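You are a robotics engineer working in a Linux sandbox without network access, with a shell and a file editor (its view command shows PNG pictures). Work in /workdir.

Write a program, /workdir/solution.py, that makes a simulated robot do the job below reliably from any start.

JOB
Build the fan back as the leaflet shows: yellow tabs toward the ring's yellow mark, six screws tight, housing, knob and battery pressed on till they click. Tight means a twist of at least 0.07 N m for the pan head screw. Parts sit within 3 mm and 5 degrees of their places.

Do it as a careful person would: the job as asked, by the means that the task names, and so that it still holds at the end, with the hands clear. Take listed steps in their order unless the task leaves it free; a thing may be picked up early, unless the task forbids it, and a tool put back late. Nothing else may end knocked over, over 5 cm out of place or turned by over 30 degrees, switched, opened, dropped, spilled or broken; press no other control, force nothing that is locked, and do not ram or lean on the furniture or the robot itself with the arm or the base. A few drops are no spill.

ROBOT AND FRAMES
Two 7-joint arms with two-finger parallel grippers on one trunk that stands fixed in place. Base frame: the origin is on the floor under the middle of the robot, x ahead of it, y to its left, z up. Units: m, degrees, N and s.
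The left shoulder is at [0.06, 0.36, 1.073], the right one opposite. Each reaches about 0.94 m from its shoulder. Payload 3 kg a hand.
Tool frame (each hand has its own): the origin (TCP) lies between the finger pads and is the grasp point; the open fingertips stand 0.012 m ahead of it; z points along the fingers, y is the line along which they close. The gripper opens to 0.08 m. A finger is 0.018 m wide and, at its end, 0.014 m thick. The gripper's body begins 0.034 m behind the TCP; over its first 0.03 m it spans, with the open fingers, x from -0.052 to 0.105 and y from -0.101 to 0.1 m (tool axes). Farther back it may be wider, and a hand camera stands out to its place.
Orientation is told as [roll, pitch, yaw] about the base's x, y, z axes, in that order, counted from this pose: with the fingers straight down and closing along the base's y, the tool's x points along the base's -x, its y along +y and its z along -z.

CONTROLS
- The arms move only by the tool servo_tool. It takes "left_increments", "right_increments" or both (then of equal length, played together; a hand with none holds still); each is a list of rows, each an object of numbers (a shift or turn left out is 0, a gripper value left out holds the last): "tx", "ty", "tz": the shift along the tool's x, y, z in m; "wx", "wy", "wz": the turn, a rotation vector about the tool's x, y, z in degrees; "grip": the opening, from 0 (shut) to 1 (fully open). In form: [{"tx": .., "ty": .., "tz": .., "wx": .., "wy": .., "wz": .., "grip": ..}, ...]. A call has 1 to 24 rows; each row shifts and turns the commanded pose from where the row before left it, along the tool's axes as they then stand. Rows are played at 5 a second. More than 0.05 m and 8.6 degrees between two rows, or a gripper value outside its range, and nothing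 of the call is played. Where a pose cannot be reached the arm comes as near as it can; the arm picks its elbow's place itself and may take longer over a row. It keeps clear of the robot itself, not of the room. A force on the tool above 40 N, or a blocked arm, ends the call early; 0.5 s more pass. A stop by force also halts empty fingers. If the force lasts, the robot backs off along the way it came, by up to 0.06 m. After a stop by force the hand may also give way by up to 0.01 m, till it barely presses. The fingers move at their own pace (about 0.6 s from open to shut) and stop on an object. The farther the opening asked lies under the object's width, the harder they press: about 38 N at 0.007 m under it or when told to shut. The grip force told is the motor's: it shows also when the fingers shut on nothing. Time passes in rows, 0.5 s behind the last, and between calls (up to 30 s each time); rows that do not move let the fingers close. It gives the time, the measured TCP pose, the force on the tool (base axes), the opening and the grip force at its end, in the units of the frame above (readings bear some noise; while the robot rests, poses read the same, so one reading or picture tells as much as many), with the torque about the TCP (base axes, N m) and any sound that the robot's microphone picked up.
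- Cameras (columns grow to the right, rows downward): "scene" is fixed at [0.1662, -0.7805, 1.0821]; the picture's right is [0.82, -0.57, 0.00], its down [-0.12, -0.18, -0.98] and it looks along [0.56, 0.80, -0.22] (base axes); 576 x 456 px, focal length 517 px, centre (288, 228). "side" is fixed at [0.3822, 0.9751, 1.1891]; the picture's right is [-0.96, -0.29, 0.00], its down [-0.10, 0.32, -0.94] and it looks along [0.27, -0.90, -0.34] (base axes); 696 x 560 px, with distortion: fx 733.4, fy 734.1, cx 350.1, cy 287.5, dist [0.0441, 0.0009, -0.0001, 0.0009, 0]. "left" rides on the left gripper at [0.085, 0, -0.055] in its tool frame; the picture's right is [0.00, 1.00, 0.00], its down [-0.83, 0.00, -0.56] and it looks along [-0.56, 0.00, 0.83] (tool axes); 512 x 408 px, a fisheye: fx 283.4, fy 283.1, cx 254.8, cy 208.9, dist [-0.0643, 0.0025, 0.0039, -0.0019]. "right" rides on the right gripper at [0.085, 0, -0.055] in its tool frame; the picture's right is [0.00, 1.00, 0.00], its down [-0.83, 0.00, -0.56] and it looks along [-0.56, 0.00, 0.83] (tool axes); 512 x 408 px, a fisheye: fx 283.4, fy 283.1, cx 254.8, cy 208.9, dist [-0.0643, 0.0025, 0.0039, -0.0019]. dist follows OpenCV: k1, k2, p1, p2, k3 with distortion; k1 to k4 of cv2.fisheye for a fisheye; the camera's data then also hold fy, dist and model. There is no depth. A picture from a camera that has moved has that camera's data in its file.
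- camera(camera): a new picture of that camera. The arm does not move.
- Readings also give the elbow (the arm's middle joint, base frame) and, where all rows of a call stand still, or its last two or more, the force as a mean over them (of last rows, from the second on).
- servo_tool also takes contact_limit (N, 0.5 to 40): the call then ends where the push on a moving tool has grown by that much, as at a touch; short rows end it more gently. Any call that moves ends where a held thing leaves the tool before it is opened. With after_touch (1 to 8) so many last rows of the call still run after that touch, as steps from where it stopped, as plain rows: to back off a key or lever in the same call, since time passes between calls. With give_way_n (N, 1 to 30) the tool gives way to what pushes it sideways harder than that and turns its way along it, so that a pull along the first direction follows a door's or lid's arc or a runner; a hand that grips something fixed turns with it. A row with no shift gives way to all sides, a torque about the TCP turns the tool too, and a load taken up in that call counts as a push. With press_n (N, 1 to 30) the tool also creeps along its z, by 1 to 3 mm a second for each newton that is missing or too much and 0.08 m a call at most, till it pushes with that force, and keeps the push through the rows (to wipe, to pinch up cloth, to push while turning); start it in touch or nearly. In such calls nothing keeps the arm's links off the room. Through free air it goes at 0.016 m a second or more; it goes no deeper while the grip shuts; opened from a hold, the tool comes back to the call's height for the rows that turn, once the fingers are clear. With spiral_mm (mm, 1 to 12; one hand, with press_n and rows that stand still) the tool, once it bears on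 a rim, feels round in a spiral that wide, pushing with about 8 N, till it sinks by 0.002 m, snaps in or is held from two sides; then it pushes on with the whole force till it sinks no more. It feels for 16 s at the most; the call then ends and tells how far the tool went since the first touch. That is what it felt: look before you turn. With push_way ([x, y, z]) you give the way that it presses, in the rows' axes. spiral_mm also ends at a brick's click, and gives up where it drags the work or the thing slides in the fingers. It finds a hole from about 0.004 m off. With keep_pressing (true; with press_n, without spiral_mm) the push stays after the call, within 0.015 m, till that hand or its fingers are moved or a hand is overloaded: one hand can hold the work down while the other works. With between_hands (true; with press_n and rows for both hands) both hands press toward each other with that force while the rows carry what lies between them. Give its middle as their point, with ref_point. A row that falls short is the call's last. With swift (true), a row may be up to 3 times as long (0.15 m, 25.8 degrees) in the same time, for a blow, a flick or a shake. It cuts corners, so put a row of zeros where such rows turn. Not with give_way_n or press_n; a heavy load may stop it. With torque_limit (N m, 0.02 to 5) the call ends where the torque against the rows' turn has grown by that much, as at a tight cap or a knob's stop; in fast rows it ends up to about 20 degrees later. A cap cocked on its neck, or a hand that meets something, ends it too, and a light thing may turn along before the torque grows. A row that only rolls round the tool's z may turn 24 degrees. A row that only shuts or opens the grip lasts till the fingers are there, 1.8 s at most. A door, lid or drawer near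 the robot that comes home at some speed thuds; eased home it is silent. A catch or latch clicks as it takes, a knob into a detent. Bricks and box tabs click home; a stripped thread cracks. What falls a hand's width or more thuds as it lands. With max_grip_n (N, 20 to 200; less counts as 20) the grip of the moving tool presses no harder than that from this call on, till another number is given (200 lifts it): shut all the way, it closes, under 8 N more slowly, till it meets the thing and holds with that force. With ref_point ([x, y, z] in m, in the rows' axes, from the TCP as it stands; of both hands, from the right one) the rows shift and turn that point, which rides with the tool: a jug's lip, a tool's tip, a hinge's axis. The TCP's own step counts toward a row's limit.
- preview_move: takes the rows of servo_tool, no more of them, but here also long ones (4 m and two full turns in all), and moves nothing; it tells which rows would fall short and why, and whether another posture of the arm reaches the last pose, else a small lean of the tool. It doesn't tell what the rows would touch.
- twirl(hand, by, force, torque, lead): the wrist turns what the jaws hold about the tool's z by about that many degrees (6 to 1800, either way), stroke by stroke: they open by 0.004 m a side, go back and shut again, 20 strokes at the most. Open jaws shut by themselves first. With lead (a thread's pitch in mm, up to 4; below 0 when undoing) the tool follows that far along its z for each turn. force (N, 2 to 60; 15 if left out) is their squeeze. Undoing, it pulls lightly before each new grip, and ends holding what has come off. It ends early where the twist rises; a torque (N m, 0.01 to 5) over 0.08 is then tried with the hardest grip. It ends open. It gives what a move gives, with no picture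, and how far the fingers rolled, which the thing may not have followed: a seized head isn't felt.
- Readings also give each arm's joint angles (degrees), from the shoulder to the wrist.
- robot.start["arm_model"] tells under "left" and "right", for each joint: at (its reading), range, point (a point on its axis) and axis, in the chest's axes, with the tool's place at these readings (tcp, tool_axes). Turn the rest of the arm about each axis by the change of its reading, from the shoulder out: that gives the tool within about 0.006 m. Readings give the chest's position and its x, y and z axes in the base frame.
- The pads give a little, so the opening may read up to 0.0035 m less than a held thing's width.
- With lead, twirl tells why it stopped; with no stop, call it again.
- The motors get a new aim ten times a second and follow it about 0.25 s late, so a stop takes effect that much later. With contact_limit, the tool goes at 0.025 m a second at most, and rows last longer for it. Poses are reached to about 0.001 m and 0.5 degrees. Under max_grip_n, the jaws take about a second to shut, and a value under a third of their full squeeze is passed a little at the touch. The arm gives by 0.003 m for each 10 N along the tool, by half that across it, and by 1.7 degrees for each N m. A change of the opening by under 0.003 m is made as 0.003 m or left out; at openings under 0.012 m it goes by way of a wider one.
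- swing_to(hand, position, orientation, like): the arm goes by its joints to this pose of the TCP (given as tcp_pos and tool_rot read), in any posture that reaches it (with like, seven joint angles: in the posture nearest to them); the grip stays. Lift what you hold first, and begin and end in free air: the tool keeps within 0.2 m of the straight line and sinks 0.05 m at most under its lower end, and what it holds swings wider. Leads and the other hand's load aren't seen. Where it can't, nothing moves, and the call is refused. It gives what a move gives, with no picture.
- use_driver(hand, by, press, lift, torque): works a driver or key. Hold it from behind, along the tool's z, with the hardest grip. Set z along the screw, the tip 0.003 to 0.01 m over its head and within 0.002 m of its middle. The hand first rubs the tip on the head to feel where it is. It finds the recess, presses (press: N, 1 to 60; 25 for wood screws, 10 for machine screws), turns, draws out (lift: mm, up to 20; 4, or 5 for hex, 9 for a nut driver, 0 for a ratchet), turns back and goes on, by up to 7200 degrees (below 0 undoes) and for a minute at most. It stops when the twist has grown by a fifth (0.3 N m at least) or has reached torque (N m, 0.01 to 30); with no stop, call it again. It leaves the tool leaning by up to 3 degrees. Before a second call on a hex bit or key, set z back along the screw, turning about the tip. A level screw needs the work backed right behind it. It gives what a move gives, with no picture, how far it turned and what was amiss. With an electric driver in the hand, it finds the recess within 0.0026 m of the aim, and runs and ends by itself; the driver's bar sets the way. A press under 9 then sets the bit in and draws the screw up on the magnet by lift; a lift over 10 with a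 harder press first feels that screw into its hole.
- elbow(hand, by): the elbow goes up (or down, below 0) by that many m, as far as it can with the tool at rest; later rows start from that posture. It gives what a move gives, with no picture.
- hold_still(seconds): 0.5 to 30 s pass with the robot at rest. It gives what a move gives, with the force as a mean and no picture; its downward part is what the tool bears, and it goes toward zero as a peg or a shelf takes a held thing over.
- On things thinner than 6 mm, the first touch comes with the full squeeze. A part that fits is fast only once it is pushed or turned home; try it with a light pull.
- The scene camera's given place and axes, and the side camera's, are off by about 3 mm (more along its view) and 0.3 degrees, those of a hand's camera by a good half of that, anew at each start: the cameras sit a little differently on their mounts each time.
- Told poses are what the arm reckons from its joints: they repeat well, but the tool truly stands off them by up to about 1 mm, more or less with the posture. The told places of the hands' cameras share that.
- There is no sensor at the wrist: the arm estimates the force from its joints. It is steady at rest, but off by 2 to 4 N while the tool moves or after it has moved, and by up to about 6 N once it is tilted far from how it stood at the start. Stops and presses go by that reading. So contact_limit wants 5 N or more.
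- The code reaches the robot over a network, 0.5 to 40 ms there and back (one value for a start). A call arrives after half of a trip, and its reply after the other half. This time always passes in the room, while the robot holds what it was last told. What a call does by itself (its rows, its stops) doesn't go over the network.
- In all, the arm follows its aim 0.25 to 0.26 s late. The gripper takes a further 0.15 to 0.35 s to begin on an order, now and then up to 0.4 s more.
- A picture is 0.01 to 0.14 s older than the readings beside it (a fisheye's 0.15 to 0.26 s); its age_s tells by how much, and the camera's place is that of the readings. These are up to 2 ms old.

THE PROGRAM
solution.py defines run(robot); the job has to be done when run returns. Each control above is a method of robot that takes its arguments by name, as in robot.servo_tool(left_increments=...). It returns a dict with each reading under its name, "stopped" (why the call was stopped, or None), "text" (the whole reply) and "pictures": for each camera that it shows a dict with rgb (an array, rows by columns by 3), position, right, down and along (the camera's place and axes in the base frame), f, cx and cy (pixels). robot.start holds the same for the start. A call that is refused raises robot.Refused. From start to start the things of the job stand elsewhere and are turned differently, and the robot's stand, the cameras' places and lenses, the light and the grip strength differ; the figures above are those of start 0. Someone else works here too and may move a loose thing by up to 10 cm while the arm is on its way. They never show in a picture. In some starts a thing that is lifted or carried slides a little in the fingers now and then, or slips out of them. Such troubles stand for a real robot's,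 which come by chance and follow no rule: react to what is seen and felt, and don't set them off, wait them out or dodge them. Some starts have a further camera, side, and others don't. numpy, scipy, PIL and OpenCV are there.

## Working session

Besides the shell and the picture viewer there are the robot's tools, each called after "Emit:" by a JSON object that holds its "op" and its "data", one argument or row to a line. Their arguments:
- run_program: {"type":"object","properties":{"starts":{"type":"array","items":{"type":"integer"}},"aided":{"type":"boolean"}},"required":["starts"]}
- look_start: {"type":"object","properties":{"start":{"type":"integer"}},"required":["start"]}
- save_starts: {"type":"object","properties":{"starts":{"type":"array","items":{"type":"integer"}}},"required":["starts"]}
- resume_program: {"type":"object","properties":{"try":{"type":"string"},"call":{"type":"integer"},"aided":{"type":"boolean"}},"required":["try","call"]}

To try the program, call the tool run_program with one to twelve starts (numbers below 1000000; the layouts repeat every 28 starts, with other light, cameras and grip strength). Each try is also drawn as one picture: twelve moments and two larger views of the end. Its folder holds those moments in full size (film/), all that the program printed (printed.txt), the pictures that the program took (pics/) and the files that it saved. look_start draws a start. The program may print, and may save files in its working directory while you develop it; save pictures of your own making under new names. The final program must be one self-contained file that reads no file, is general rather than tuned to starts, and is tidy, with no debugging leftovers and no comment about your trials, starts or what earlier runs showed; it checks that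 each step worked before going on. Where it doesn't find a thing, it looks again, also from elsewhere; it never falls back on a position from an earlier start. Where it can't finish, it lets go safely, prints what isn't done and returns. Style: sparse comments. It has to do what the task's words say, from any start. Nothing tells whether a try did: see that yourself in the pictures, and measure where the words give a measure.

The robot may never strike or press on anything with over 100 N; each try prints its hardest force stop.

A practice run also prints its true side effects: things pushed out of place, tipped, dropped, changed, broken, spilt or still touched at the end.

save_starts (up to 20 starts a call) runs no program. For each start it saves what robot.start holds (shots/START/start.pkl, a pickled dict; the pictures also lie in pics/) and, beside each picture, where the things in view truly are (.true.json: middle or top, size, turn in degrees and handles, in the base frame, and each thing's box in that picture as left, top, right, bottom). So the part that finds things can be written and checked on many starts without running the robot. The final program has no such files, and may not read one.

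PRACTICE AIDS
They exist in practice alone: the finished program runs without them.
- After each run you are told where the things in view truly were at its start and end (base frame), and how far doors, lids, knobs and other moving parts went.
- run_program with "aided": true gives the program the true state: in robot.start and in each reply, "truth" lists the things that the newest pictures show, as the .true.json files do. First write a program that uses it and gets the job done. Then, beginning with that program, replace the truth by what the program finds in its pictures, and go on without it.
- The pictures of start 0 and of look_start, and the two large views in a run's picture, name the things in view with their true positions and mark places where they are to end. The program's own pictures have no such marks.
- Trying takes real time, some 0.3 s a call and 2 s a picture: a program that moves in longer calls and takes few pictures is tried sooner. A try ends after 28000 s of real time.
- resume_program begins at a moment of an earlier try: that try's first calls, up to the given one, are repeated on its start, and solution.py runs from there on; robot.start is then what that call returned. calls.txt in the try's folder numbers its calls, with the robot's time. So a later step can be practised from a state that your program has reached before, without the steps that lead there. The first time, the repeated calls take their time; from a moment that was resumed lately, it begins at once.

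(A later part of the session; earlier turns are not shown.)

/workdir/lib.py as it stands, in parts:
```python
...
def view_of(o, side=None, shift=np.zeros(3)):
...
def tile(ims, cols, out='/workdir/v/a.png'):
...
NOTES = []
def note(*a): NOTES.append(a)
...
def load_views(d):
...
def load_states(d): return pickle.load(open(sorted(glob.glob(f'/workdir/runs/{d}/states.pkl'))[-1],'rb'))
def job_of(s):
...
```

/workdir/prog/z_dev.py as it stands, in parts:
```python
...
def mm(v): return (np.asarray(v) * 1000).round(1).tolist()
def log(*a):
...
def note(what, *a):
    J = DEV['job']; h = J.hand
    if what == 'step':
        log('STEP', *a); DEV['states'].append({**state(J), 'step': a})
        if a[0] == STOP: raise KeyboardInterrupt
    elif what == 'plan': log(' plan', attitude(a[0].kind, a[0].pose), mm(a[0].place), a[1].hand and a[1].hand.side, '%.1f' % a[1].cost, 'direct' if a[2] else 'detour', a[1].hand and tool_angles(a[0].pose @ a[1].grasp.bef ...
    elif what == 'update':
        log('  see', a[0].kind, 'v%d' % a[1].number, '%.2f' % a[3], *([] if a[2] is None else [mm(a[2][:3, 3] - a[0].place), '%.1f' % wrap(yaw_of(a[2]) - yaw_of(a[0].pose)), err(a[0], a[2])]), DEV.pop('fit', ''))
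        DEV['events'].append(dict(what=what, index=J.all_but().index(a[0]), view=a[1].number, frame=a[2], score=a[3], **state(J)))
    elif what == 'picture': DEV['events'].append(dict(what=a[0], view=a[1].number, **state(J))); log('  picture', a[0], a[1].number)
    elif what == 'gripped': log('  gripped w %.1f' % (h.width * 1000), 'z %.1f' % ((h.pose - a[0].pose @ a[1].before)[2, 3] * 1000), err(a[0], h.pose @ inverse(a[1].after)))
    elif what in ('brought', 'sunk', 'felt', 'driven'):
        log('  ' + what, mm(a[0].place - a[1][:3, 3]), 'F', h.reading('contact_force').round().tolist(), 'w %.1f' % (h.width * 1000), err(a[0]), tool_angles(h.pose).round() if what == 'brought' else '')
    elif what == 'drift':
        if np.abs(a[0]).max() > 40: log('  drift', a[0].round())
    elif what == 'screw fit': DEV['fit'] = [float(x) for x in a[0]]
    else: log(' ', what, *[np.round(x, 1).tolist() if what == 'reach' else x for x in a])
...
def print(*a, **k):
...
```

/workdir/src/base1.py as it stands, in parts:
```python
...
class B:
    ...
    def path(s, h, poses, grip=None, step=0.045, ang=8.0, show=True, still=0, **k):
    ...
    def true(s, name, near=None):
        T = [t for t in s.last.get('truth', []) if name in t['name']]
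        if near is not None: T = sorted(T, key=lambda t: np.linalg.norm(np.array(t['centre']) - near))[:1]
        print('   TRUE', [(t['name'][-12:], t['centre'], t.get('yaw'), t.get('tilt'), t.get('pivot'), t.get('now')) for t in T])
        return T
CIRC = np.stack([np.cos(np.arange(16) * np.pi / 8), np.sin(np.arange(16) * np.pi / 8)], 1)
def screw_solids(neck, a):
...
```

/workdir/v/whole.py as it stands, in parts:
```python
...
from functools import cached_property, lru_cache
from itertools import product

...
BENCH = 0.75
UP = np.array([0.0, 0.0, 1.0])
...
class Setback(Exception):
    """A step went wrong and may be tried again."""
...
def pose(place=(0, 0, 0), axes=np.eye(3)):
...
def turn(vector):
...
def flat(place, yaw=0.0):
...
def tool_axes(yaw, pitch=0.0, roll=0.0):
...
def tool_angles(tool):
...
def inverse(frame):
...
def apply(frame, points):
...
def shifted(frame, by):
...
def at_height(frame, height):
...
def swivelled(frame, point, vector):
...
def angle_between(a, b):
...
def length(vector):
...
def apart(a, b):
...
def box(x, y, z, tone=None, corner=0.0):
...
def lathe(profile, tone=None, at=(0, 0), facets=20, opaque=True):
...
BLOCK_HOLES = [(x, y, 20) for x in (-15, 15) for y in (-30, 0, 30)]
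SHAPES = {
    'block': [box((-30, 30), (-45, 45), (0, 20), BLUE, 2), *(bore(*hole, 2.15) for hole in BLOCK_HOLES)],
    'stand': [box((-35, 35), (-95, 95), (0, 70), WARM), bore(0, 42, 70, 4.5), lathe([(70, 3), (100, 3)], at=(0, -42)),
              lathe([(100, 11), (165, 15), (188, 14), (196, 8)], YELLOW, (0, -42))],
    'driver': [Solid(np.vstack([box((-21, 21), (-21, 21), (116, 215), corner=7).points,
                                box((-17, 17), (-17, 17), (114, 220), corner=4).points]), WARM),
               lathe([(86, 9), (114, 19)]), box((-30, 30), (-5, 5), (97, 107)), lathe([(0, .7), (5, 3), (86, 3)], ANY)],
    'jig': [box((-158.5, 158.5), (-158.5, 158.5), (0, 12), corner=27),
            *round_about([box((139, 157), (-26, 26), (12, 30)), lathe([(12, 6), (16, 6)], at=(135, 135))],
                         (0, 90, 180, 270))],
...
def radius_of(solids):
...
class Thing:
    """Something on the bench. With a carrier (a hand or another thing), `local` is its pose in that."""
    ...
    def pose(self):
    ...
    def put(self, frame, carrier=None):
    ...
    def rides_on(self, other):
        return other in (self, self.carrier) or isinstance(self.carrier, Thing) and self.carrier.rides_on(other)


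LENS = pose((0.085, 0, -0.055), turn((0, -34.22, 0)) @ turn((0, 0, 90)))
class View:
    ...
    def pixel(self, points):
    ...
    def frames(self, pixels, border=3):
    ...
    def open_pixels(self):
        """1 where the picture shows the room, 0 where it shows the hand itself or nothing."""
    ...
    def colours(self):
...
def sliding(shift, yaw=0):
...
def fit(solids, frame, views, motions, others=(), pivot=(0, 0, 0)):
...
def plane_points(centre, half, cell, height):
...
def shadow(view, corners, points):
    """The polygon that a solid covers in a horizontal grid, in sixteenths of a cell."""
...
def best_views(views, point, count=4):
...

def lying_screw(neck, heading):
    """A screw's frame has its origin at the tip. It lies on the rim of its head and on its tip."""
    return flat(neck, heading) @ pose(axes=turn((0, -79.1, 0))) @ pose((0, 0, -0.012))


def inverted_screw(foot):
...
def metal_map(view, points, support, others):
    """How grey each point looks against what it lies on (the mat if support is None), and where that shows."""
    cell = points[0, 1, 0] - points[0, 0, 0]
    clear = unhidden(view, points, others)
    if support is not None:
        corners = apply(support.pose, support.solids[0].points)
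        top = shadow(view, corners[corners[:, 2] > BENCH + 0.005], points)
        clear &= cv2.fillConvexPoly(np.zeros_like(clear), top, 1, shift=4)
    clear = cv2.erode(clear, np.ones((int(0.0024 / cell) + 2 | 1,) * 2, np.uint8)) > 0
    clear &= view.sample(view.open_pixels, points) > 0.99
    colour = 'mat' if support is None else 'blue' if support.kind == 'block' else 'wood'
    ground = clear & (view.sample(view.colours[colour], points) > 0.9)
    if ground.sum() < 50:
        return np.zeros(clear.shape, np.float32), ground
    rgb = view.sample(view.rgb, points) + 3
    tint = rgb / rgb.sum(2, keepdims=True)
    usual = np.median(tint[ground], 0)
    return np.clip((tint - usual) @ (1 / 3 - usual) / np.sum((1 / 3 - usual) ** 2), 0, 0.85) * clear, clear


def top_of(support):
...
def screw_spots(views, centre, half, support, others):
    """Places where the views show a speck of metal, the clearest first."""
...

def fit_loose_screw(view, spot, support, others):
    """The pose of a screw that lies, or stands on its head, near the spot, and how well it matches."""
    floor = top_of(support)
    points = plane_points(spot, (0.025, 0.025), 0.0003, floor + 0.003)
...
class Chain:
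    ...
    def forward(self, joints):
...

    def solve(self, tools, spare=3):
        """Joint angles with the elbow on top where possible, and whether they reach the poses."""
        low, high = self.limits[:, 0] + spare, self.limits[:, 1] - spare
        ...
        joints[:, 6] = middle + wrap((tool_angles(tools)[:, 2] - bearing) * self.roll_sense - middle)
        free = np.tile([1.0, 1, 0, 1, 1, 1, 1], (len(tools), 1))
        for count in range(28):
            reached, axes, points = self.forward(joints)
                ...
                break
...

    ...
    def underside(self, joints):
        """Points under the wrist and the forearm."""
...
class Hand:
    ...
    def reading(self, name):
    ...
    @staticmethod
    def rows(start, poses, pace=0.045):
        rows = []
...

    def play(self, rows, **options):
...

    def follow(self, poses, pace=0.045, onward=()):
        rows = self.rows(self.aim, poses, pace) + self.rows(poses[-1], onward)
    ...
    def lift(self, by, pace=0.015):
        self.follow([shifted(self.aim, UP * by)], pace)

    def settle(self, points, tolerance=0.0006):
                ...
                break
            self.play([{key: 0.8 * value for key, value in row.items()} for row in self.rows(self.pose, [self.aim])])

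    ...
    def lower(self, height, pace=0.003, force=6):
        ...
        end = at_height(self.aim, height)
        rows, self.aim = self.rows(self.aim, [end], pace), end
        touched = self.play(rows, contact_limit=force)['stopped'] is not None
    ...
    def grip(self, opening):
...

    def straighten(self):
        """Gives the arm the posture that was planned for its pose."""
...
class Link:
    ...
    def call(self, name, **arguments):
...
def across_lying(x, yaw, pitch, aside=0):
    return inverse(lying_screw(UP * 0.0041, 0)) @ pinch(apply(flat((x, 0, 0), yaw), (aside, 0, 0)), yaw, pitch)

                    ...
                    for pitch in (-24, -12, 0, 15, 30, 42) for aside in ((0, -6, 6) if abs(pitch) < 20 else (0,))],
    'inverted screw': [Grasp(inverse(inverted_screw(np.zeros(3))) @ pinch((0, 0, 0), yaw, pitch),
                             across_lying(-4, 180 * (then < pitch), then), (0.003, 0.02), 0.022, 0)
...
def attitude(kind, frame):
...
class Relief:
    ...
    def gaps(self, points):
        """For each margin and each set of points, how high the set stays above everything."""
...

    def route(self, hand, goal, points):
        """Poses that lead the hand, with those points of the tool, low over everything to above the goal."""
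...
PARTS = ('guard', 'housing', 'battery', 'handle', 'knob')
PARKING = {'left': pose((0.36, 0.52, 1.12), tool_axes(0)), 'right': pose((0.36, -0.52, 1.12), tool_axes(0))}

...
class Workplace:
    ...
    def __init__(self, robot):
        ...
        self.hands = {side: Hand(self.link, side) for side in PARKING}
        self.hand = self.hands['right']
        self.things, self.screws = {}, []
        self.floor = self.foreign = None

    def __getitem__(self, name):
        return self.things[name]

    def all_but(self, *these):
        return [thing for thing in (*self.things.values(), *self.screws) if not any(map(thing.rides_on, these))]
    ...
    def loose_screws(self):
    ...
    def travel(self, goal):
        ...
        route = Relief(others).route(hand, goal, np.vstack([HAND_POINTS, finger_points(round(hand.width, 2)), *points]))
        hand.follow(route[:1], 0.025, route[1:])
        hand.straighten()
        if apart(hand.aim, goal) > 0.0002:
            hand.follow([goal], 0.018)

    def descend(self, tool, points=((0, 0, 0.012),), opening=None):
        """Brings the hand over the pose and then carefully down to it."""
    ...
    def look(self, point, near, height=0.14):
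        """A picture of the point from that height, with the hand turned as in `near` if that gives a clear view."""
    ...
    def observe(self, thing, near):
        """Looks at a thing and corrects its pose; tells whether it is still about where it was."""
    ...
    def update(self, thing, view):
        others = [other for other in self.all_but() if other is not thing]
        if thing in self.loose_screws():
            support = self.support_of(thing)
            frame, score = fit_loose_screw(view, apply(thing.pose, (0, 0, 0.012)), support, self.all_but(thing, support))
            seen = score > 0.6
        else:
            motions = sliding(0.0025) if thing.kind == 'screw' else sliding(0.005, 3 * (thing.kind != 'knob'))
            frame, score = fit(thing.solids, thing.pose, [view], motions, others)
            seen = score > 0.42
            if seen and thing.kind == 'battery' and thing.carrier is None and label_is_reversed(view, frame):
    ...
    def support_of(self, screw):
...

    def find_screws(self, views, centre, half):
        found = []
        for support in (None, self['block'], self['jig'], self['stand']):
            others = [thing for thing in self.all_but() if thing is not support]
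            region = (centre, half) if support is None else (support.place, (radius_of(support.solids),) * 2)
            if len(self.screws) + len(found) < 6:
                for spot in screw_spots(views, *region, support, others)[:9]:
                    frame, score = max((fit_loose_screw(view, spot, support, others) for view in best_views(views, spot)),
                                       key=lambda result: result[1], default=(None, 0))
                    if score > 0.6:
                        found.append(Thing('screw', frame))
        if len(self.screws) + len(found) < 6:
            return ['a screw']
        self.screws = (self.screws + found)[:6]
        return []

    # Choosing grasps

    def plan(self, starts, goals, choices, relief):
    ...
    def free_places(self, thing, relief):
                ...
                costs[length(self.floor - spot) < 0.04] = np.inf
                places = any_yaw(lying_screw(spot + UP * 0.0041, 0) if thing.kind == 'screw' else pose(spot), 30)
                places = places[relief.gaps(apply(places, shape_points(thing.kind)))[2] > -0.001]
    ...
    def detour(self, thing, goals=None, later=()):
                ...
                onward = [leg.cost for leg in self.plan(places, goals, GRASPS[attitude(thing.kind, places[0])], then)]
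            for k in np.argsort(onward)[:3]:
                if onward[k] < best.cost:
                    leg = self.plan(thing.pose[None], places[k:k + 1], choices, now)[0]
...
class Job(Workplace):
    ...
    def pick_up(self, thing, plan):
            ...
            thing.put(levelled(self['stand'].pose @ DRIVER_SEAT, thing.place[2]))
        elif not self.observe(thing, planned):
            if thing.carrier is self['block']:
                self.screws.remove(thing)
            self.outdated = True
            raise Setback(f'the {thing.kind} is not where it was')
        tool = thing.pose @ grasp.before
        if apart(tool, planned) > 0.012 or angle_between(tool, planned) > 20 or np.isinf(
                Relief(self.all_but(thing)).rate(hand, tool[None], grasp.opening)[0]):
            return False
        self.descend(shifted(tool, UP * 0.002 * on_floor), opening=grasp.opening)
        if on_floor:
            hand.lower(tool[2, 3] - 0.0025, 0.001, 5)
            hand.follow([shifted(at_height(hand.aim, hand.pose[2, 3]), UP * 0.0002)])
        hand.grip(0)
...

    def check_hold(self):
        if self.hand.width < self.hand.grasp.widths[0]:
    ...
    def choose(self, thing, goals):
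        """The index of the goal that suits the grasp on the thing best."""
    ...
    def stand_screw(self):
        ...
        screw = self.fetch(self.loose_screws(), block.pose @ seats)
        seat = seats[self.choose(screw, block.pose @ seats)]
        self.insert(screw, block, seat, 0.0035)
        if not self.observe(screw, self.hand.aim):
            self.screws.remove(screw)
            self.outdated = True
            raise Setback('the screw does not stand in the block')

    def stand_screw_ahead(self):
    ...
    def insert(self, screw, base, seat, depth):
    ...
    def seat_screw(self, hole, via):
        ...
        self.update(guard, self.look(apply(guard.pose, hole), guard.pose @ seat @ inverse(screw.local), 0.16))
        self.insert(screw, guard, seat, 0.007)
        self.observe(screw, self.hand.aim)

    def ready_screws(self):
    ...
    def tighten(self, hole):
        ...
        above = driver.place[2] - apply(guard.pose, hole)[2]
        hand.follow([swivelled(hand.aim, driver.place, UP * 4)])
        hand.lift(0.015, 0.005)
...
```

```bash
cd /workdir && cat > ed.py <<'E'
import glob
def rep(old,new,count=1):
    hits=[f for f in glob.glob('/workdir/prog/*.py') if old in open(f).read()]
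    assert len(hits)==1,(hits,old[:80]); s=open(hits[0]).read(); assert count==0 or s.count(old)==count,(s.count(old),old[:80])
    open(hits[0],'w').write(s.replace(old,new))
def fn(head,new):
    """replace the def/class that starts with `head` (incl. indent)"""
    hits=[f for f in glob.glob('/workdir/prog/[a-y]*.py') if '\n'+head in open(f).read()]
    assert len(hits)==1,(hits,head); L=open(hits[0]).read().split('\n')
    i=[k for k,l in enumerate(L) if l.startswith(head)]; assert len(i)==1,head; i=i[0]; ind=len(head)-len(head.lstrip()); j=i+1
    while j<len(L) and (not L[j].strip() or len(L[j])-len(L[j].lstrip())>ind): j+=1
    e=j
    while not L[e-1].strip(): e-=1
    L[i:(e if new else j)]=new.strip('\n').split('\n') if new else []
    open(hits[0],'w').write('\n'.join(L).rstrip('\n')+'\n')
E
python - <<'E'
from ed import *
rep("box((-158.5, 158.5), (-158.5, 158.5), (0, 12), corner=27)","box((-156, 156), (-156, 156), (0, 12), corner=25)")
rep("lathe([(12, 6), (16, 6)], at=(135, 135))","lathe([(12, 9), (16, 9)], at=(135, 135))")
rep("box((139, 157), (-26, 26), (12, 30))","box((139, 155), (-24, 24), (12, 29))")
rep("from itertools import product","from itertools import pairwise, product")
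rep('''    def solve(self, tools, spare=3):
        """Joint angles with the elbow on top where possible, and whether they reach the poses."""''','''    def solve(self, tools, spare=3, near=None):
        """Joint angles, near the given ones or else with the elbow on top, and whether they reach the poses."""''')
rep('''        free = np.tile([1.0, 1, 0, 1, 1, 1, 1], (len(tools), 1))
''','''        if near is not None:
            joints[:] = near
        free = np.tile([1.0, 1, near is not None, 1, 1, 1, 1], (len(tools), 1))
''')
fn('    def follow(','''
    def follow(self, end, pace=0.03):
        rows, self.aim = self.rows(self.aim, end, pace), end
        self.play(rows)

    def swing(self, tool, joints):
        reply = self.link.call('swing_to', hand=self.side, position=tool[:3, 3].tolist(),
                               orientation=tool_angles(tool).tolist(), like=joints.tolist())
        note('swung', tool, joints)
        self.aim = tool
        if reply['stopped'] or apart(self.pose, tool) > 0.01:
            self.aim = self.pose
            raise Setback(reply['stopped'] or f'the {self.side} arm fell short')
''')
fn('    def rows(','''
    def rows(start, end, pace=0.045):
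        spin = Rotation.from_matrix(start[:3, :3].T @ end[:3, :3]).as_rotvec(degrees=True)
        count = int(max(1, np.ceil(apart(start, end) / pace), np.ceil(length(spin) / 8.4)))
        shifts = [(end - start)[:3, 3] / count @ start[:3, :3] @ turn(spin * i / count) for i in range(count)]
        return [dict(zip(('tx', 'ty', 'tz', 'wx', 'wy', 'wz'), map(float, [*shift, *spin / count]))) for shift in shifts]
''')
fn('    def straighten(','')
rep("self.follow([shifted(self.aim, UP * by)], pace)","self.follow(shifted(self.aim, UP * by), pace)")
rep("self.rows(self.pose, [self.aim])","self.rows(self.pose, self.aim)")
rep("self.rows(self.aim, [end], pace)","self.rows(self.aim, end, pace)")
fn('    def route(','''
    def passable(self, chain, first, last, points):
        """Whether the arm, with those points of the tool, can swing from one posture to the other."""
        joints = np.linspace(first, last, int(np.abs(last - first).max() / 3) + 3)
        tools = chain.forward(joints)[0]
        places = tools[:, :3, 3]
        return (length(places - np.linspace(places[0], places[-1], len(places))).max() < 0.17
                and places[:, 2].min() > places[[0, -1], 2].min() - 0.04
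                and self.gaps(apply(tools, points))[3].min() > 0.012 and self.gaps(chain.underside(joints))[3].min() > 0.01)

    def route(self, hand, goal, points):
        """Poses, each with its posture, that lead from above where the hand is to above the goal."""
        chain, ends = hand.chain, []
        postures = hand.reading('joint angles'), chain.solve(goal[None])[0][0]
        for tool, near in zip((hand.aim, goal), postures):
            tools = np.array([shifted(tool, UP * lift) for lift in (0, 0.02, 0.045, 0.08, 0.12, 0.17, 0.23, 0.3)])
            joints, reached = chain.solve(tools, 0, near)
            ends.append(list(zip(tools, joints))[:1 + np.argmin([*reached[1:], False])])
        raised = np.array([(q[0], 0, 0, 85, 0, 70, q[6]) for q in (postures[0], np.mean(postures, 0), postures[1])])
        raised = list(zip(chain.forward(raised)[0], raised))
        for via in ([], raised[1:2], raised):
            for first, last in sorted(product(*ends), key=lambda pair: pair[0][0][2, 3] + pair[1][0][2, 3]):
                if all(self.passable(chain, a, b, points) for (_, a), (_, b) in pairwise([first, *via, last])):
                    return [first, *via, last]
        raise Setback(f'there is no way for the {hand.side} arm')
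''')
rep('''        hand.follow(route[:1], 0.025, route[1:])
        hand.straighten()
        if apart(hand.aim, goal) > 0.0002:
            hand.follow([goal], 0.018)
''','''        note('route', route, goal)
        hand.follow(route[0][0])
        for tool, joints in route[1:]:
            hand.swing(tool, joints)
        hand.follow(goal, 0.018)
''')
rep('''        rows, self.aim = self.rows(self.aim, end, pace), end
        self.play(rows)
''','''        if not np.allclose(self.aim, end):
            rows, self.aim = self.rows(self.aim, end, pace), end
            self.play(rows)
''')
rep('''        hand = self.hand
        if length((tool - hand.aim)[:2, 3]) < 0.006 and angle_between(tool, hand.aim) < 4:
            hand.follow([at_height(tool, hand.aim[2, 3])])
        else:
            self.travel(shifted(tool, UP * 0.035))
        if opening is not None:
            hand.grip(opening)
''','''        hand = self.hand
        if length((tool - hand.aim)[:2, 3]) < 0.006 and angle_between(tool, hand.aim) < 4:
            hand.follow(at_height(tool, hand.aim[2, 3]))
        else:
            self.travel(shifted(tool, UP * 0.035))
''')
rep("points=((0, 0, 0.012),), opening=None):","points=((0, 0, 0.012),)):")
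rep("        self.descend(shifted(tool, UP * 0.002 * on_floor), opening=grasp.opening)\n","        hand.grip(grasp.opening)\n        self.descend(shifted(tool, UP * 0.002 * on_floor))\n")
rep("hand.follow([shifted(at_height(hand.aim, hand.pose[2, 3]), UP * 0.0002)])","hand.follow(at_height(hand.aim, hand.pose[2, 3] + 0.0002))")
rep("hand.follow([swivelled(hand.aim, driver.place, UP * 4)])","hand.follow(swivelled(hand.aim, driver.place, UP * 4))")
rep("return other in (self, self.carrier) or isinstance(self.carrier, Thing) and self.carrier.rides_on(other)","""if isinstance(self.carrier, Thing) and self.carrier.rides_on(other):
            return True
        return other is not None and other in (self, self.carrier)""")
rep("""    elif what == 'drift':
        if np.abs(a[0]).max() > 40: log('  drift', a[0].round())
""","""    elif what == 'swung':
        d = h.reading('joint angles') - a[1]
        if np.abs(d).max() > 6 or apart(h.pose, a[0]) > .003: log('  swung off', d.round(), mm(apart(h.pose, a[0])))
    elif what == 'route':
        if len(a[0]) > 2: log('  route via', len(a[0]) - 2)
""")
E
python - <<'E'
import sys; sys.path.insert(0,'/workdir')
from lib import *
S=load_states('022_start2'); J=job_of(S['states'][2]); c=J.hands['right'].chain
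print(c.limits.round())
for q in [(0,0,0,85,0,70,0),(0,0,0,100,0,70,0),(0,0,0,100,0,80,0),(0,10,0,90,0,80,0),(0,5,0,110,0,65,0)]:
    T=c.forward(np.array([q],float))[0][0]; print(q,T[:3,3].round(3),tool_angles(T).round())
E
python -V
```

```text
[[-163.  163.]
 [ -98.   98.]
 [-163.  163.]
 [  34.  173.]
 [-163.  163.]
 [ -32.  178.]
 [-208.  118.]]
(0, 0, 0, 85, 0, 70, 0) [ 0.685 -0.36   1.354] [  0. -25.   0.]
(0, 0, 0, 100, 0, 70, 0) [ 0.658 -0.36   1.215] [  0. -10.   0.]
(0, 0, 0, 100, 0, 80, 0) [ 0.623 -0.36   1.196] [ 0. -0.  0.]
(0, 10, 0, 90, 0, 80, 0) [ 0.677 -0.36   1.177] [ 0. -0.  0.]
(0, 5, 0, 110, 0, 65, 0) [ 0.641 -0.36   1.086] [ 0. -0.  0.]
Python 3.13.15
```

```bash
cd /workdir && python - <<'E'
from ed import *
rep("(q[0], 0, 0, 85, 0, 70, q[6])","(q[0], 0, 0, 100, 0, 80, q[6])")
fn('def lying_screw(','''
# A screw's frame has its origin at the tip. `foot` is the point under its head on what bears it.

def lying_screw(foot, heading=0.0):
    return flat(foot + UP * 0.0041, heading) @ pose(axes=turn((0, -79.1, 0))) @ pose((0, 0, -0.012))


def standing_screw(foot):
    return pose(foot - UP * 0.008)
''')
rep("inverse(lying_screw(UP * 0.0041, 0))","inverse(lying_screw(0))")
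rep("inverse(inverted_screw(np.zeros(3)))","inverse(inverted_screw(0))")
rep("lying_screw(spot + UP * 0.0041, 0)","lying_screw(spot)")
rep('''    return np.clip((tint - usual) @ (1 / 3 - usual) / np.sum((1 / 3 - usual) ** 2), 0, 0.85) * clear, clear
''','''    metal = np.clip((tint - usual) @ (1 / 3 - usual) / np.sum((1 / 3 - usual) ** 2), 0, 0.85)
    broad = ndimage.minimum_filter((metal > 0.35) & clear, int(0.012 / cell))
    clear &= ~ndimage.maximum_filter(broad, int(0.016 / cell))
    return metal * clear, clear
''')
fn('def fit_loose_screw(','''
def fit_screw(view, spot, support, others):
    """The pose of a screw near the spot, and how well it matches."""
    floor = top_of(support)
    points = plane_points(spot, (0.03, 0.03), 0.0003, floor + 0.003)
    metal, clear = metal_map(view, points, support, others)
    nearby = cv2.GaussianBlur(metal, (0, 0), 9) * np.exp(-(length(points - spot) / 0.025) ** 2)
    if nearby.max() < 0.12:
        return None, 0.0
    middle = np.append(points.reshape(-1, 3)[nearby.argmax(), :2], floor)
    clear &= length(points - middle) < 0.018

    def placed(x, build):
        return build(middle + (x[0] / 1000, x[1] / 1000, 0), *np.multiply(x[2:], 10))

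    def mismatch(x, build=lying_screw):
        drawn = np.zeros(metal.shape, np.uint8)
        for solid in SHAPES['screw']:
            corners = np.maximum(apply(placed(x, build), solid.points), (-np.inf, -np.inf, floor))
            cv2.fillConvexPoly(drawn, shadow(view, corners, points), 255, cv2.LINE_AA, 4)
        drawn = cv2.GaussianBlur(drawn.astype(np.float32), (0, 0), 1.5)[clear]
        return -np.corrcoef(drawn, metal[clear])[0, 1] if drawn.any() else 0.0

    x, y, heading = min(([np.cos(h * np.pi / 18), np.sin(h * np.pi / 18), h] for h in np.arange(0, 36, 1.5)), key=mismatch)
    starts = [([x, y, heading], lying_screw, 0), ([x * 4, y * 4, heading + 18], lying_screw, 0), ([0, 0], inverted_screw, 0)]
    if support is not None and support.kind == 'block':
        offsets = (apply(support.pose, np.array(BLOCK_HOLES) / 1000) - middle)[:, :2] * 1000
        starts += [(offset, standing_screw, 0.04) for offset in offsets if length(offset) < 9]
    results = []
    for start, build, bonus in starts:
        result = minimize(mismatch, start, (build,), 'Nelder-Mead', options={
            'initial_simplex': np.vstack([start, start + np.eye(len(start))]), 'xatol': 0.03, 'fatol': 1e-3})
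        if build is not standing_screw or length(result.x - start) < 4:
            results.append((placed(result.x, build), bonus - result.fun))
    note('screw fit', [round(r[1], 2) for r in results])
    return max(results, key=lambda result: result[1])
''')
rep('''        if thing in self.loose_screws():
            support = self.support_of(thing)
            frame, score = fit_loose_screw(view, apply(thing.pose, (0, 0, 0.012)), support, self.all_but(thing, support))
            seen = score > 0.6
        else:
            motions = sliding(0.0025) if thing.kind == 'screw' else sliding(0.005, 3 * (thing.kind != 'knob'))
            frame, score = fit(thing.solids, thing.pose, [view], motions, others)
''','''        if thing.kind == 'screw':
            support = self.support_of(thing)
            frame, score = fit_screw(view, apply(thing.pose, (0, 0, 0.012)), support,
                                     [other for other in others if other is not support])
            seen = score > 0.7
            if seen:
                thing.carrier = self['block'] if attitude('screw', frame) == 'standing screw' else None
        else:
            frame, score = fit(thing.solids, thing.pose, [view], sliding(0.005, 3 * (thing.kind != 'knob')), others)
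''')
fn('    def find_screws(','''
    def find_screws(self, views, centre, half):
        found = []
        for support in (None, self['block'], self['jig'], self['stand']):
            others = [thing for thing in self.all_but() if thing is not support]
            region = (centre, half) if support is None else (support.place, (radius_of(support.solids),) * 2)
            if len(self.screws) + sum(score > 0.85 for _, score in found) < 6:
                found += [max((fit_screw(view, spot, support, others) for view in best_views(views, spot)),
                              key=lambda result: result[1], default=(None, 0))
                          for spot in screw_spots(views, *region, support, others)[:9]]
        found.sort(key=lambda result: -result[1])
        note('screws', found)
        for frame, score in found[:6 - len(self.screws)]:
            if score > 0.75:
                self.screws.append(Thing('screw', frame))
                self.screws[-1].put(frame, self['block'] if attitude('screw', frame) == 'standing screw' else None)
        return ['a screw'] * (len(self.screws) < 6)
''')
rep('''            for k in np.argsort(onward)[:3]:
''','''            if thing.kind == 'screw':
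                onward += ndimage.uniform_filter1d(np.minimum(onward, 7), 3, mode='wrap')
            for k in np.argsort(onward)[:3]:
''')
rep('''        if not self.observe(screw, self.hand.aim):
            self.screws.remove(screw)
            self.outdated = True
            raise Setback('the screw does not stand in the block')
''','''        self.confirm(screw, self.hand.aim)
        if screw.carrier is not block:
            raise Setback('the screw does not stand in the block')
''')
rep('''        elif not self.observe(thing, planned):
            if thing.carrier is self['block']:
                self.screws.remove(thing)
            self.outdated = True
            raise Setback(f'the {thing.kind} is not where it was')
        tool = thing.pose @ grasp.before
''','''        else:
            self.confirm(self['guard'] if thing.carrier is self['guard'] else thing, planned)
        tool = thing.pose @ grasp.before
''')
rep('''    def check_hold(self):''','''    def confirm(self, thing, near):
        if not self.observe(thing, near):
            if thing.carrier is self['block']:
                self.screws.remove(thing)
            self.outdated = True
            raise Setback(f'the {thing.kind} is not where it should be')

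    def check_hold(self):''')
rep('''        self.insert(screw, guard, seat, 0.007)
        self.observe(screw, self.hand.aim)
''','''        self.insert(screw, guard, seat, 0.007)
''')
rep('''        seat = seats[self.choose(screw, block.pose @ seats)]
''','''        seat = seats[self.choose(screw, block.pose @ seats)]
        self.update(block, self.look(apply(block.pose, seat[:3, 3]), block.pose @ seat @ inverse(screw.local), 0.13))
''')
rep("    elif what == 'screw fit':","""    elif what == 'screws': log('  screws', [(round(float(s), 2), *([] if f is None else [attitude('screw', f)[0], *(apply(f, (0, 0, .009))[:2] * 1000).round().astype(int).tolist()])) for f, s in a[0]])
    elif what == 'screw fit':""")
rep("PARKING = {'left': pose((0.36, 0.52, 1.12), tool_axes(0)), 'right': pose((0.36, -0.52, 1.12), tool_axes(0))}","PARKING = {'left': pose((0.32, 0.58, 1.15), tool_axes(0)), 'right': pose((0.32, -0.58, 1.15), tool_axes(0))}")
E
cat > t7.py <<'E'
from lib import *
import lib
for a in sys.argv[1:]:
    d,n=a.split(':'); V=load_views(d)
    for e in load_states(d)['events']:
        if e['what']=='update' and (n=='' or str(e['view']) in n.split(',')):
            J=job_of(e); t=J.all_but()[e['index']]; NOTES.clear(); p=t.pose; t0=time.time(); ok=J.update(t,view_of(V[e['view']]))
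            print(e['view'],ok,attitude(t.kind,t.pose),[np.round(x[1],2).tolist() for x in NOTES if x[0]=='screw fit'],round(NOTES[-1][4],2),((t.pose-p)[:3,3]*1000).round(1),(t.place*1000).round(1),'%.1fs'%(time.time()-t0))
E
python t7.py 022_start2:15,24,25,32,35,38,41,44,45 022_start14:17,18,19,16,37; python build.py dev stop=stand_screw_ahead
```

```text
15 True lying screw [[0.95, 0.79, 0.7]] 0.95 [-0.1  2.7  0. ] [ 410.6 -108.   751.8] 0.3s
24 True lying screw [[0.94, 0.79, 0.72]] 0.94 [1.5 2.5 0. ] [ 464.3 -180.6  751.8] 0.2s
25 True lying screw [[0.95, 0.8, 0.94]] 0.95 [-21.3   2.1   9.8] [ 540.7 -133.8  771.8] 0.2s
32 True lying screw [[0.95, 0.85, 0.94, 0.93]] 0.95 [ 7.  13.5  9.8] [599.  -92.4 771.8] 0.2s
35 True lying screw [[0.96, 0.8, 0.95]] 0.96 [ 7.1 -6.4  0. ] [ 665.5 -338.1  751.8] 0.2s
38 True standing screw [[0.9, 0.85, 0.9, 0.95]] 0.95 [0.1 3.5 0. ] [ 562.1 -102.4  762. ] 0.2s
41 True standing screw [[0.89, 0.86, 0.88, 0.95]] 0.95 [1.2 1.  0. ] [ 593.3 -134.9  762. ] 0.3s
44 True lying screw [[0.93, 0.82, 0.93]] 0.93 [-19.5  -5.3   9.8] [ 542.5 -171.2  771.8] 0.3s
45 True inverted screw [[0.8, 0.77, 0.82]] 0.82 [-1.3 -1.8  0. ] [469.5 231.4 780. ] 0.2s
16 True lying screw [[0.95, 0.85, 0.81, 0.84]] 0.95 [-0.1 12.5  9.8] [ 510.6 -142.8  771.8] 0.2s
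17 True lying screw [[0.96, 0.72, 0.69]] 0.96 [-0.3  1.1  0. ] [ 595.  -128.2  751.8] 0.2s
18 True lying screw [[0.98, 0.73, 0.56]] 0.98 [-1.6 -1.2  0. ] [ 593.4 -129.4  751.8] 0.2s
19 True lying screw [[0.9, 0.97, 0.96]] 0.97 [-8.9  1.   0. ] [ 584.4 -128.5  751.8] 0.3s
37 True standing screw [[0.84, 0.8, 0.76, 0.96]] 0.96 [0.1 2.4 0. ] [ 510.9 -182.9  762. ] 0.3s
1749 lines
```

```bash
cd /workdir && cat > t8.py <<'E'
from lib import *
from scipy.optimize import least_squares
for d in sys.argv[1:]:
    S=load_states(d); J=job_of(S['states'][2]); V=load_views(d); C=np.array(S['truth']['rim ring']['centre']); B=flat((C[0]-.03,C[1]-.235,BENCH))
    for side in('right','left'):
        obs=[]
        for n,o in enumerate(V):
            if side not in o['pictures']: continue
            v=view_of({**o,'shift':np.zeros(3)}); v1=view_of(o); P=apply(B,np.array(BLOCK_HOLES)/1000); g=cv2.GaussianBlur(v.rgb[...,2],(0,0),.6)
            for p in P:
                u=v1.pixel(p); r=2.15e-3/length(p-v.eye)*283
                if not v.frames(u,12) or not v.open_pixels[int(u[1]),int(u[0])] or r<2: continue
                x,y=u.round().astype(int); w=g[y-9:y+10,x-9:x+10]; m=np.median(w)
                if w.min()>.5*m or w.max()>1.15*m or (w<.7*m).sum()>4.5*r*r or v.colours['blue'][y-9:y+10,x-9:x+10].mean()<.8: continue
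                k=np.maximum(.8*m-w,0); cy,cx=ndimage.center_of_mass(k); obs.append((v,p,np.array([x-9+cx,y-9+cy]),n))
        if len(obs)<8: continue
        def res(x):
            out=[]
            for v,p,u,n in obs:
                q=apply(inverse(v.tool),p)-LENS[:3,3]-x[:3]/1000; q=turn(x[3:6]).T@q if len(x)>3 else q
                pr=v.pixel(apply(v.tool,q+LENS[:3,3]))
                if len(x)>6: pr=(pr-v.centre)*(1+x[6]/100)+v.centre
                out.append(pr-u)
            return np.ravel(out)
        print(d,side,len(obs),'holes in',len({o[3] for o in obs}),'views; lens_shift',(J.hands[side].lens_shift*1000).round(1),'rms0 %.2f'%res(np.zeros(3)).std(),'with shift %.2f'%np.sqrt(np.mean(res(J.hands[side].lens_shift*1000)**2)))
        for k in(3,6,7):
            r=least_squares(res,np.zeros(k),loss='soft_l1'); print('  ',r.x.round(2),'rms %.2f'%r.fun.std(), 'med %.2f'%np.median(abs(r.fun)))
E
python t8.py 022_start2 022_start14
```

```text
022_start2 right 38 holes in 12 views; lens_shift [-0.3 -1.8 -0.6] rms0 1.56 with shift 0.89
   [ 0.03 -0.97 -1.28] rms 0.41 med 0.18
   [ 0.21 -1.18 -1.23 -0.03 -0.04 -0.11] rms 0.39 med 0.20
   [ 0.39 -1.13 -1.45 -0.02 -0.05 -0.1   0.15] rms 0.39 med 0.21
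022_start14 right 88 holes in 22 views; lens_shift [-2.2  0.8 -0.5] rms0 1.00 with shift 1.19
   [-1.33  1.43 -1.56] rms 0.30 med 0.20
   [-1.45  1.32 -1.62 -0.04  0.05 -0.  ] rms 0.30 med 0.19
   [-1.55  1.31 -1.46 -0.04  0.05 -0.01 -0.1 ] rms 0.30 med 0.18
022_start14 left 10 holes in 2 views; lens_shift [ 1.8 -1.6 -2.8] rms0 2.10 with shift 0.81
   [ 1.48 -1.06 -3.27] rms 0.44 med 0.26
   [ 1.82 -2.92 -5.53 -0.51  0.35 -0.45] rms 0.36 med 0.21
   [ 13.11   3.42 -22.75   0.82   0.37   0.56  10.1 ] rms 0.33 med 0.15
```

```bash
cd /workdir && python - <<'E'
from ed import *
rep('''        drawn = cv2.GaussianBlur(drawn.astype(np.float32), (0, 0), 1.5)[clear]
        return -np.corrcoef(drawn, metal[clear])[0, 1] if drawn.any() else 0.0
''','''        drawn = cv2.GaussianBlur(drawn.astype(np.float32), (0, 0), 1.5)
        if not drawn[clear].any():
            return 0.0
        return -np.corrcoef(drawn[clear], metal[clear])[0, 1] * (drawn[clear].sum() / drawn.sum()) ** 0.3
''')
rep('''        if build is not standing_screw or length(result.x - start) < 4:
            results.append((placed(result.x, build), bonus - result.fun))
''','''        if build is not standing_screw or length(result.x - start) < 6:
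            results.append((placed(start if build is standing_screw else result.x, build), bonus - result.fun))
''')
rep("if length(offset) < 9]","if length(offset) < 14]")
rep('''            support = self.support_of(thing)
''','''            support = self.support_of(thing)
            if support is self['block']:
                self.update(support, view)
''')
E
python t7.py 022_start2:25,32,38,41,44 022_start14:17,18,19,16,37; python build.py dev stop=stand_screw_ahead
```

```text
25 True standing screw [[0.84, 0.8, 0.81, 0.93]] 0.93 [-2.3  1.4  0. ] [ 559.8 -134.4  762. ] 0.5s
32 True lying screw [[0.93, 0.79, 0.91, 0.88]] 0.93 [ 6.7 13.3  9.8] [598.7 -92.5 771.8] 0.4s
38 True standing screw [[0.82, 0.84, 0.79, 0.95]] 0.95 [-0.4  2.1  0. ] [ 561.6 -103.7  762. ] 0.4s
41 True standing screw [[0.83, 0.85, 0.81, 0.95]] 0.95 [-0.5  0.3  0. ] [ 591.5 -135.6  762. ] 0.3s
44 True standing screw [[0.82, 0.8, 0.79, 0.93]] 0.93 [-2.3  1.2  0. ] [ 559.7 -164.6  762. ] 0.4s
16 True lying screw [[0.94, 0.8, 0.76, 0.82]] 0.94 [-0.  12.3  9.8] [ 510.7 -143.   771.8] 0.4s
17 True lying screw [[0.96, 0.72, 0.69]] 0.96 [-0.3  1.1  0. ] [ 595.  -128.2  751.8] 0.3s
18 True lying screw [[0.92, 0.69, 0.56]] 0.92 [-1.2 -1.5  0. ] [ 593.8 -129.7  751.8] 0.2s
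19 True inverted screw [[0.82, 0.84, 0.86]] 0.86 [-10.5  12.2  16.2] [ 582.8 -117.3  768. ] 0.3s
37 True standing screw [[0.8, 0.84, 0.76, 0.96]] 0.96 [0.1 0.9 0. ] [ 510.9 -184.5  762. ] 0.4s
1753 lines
```

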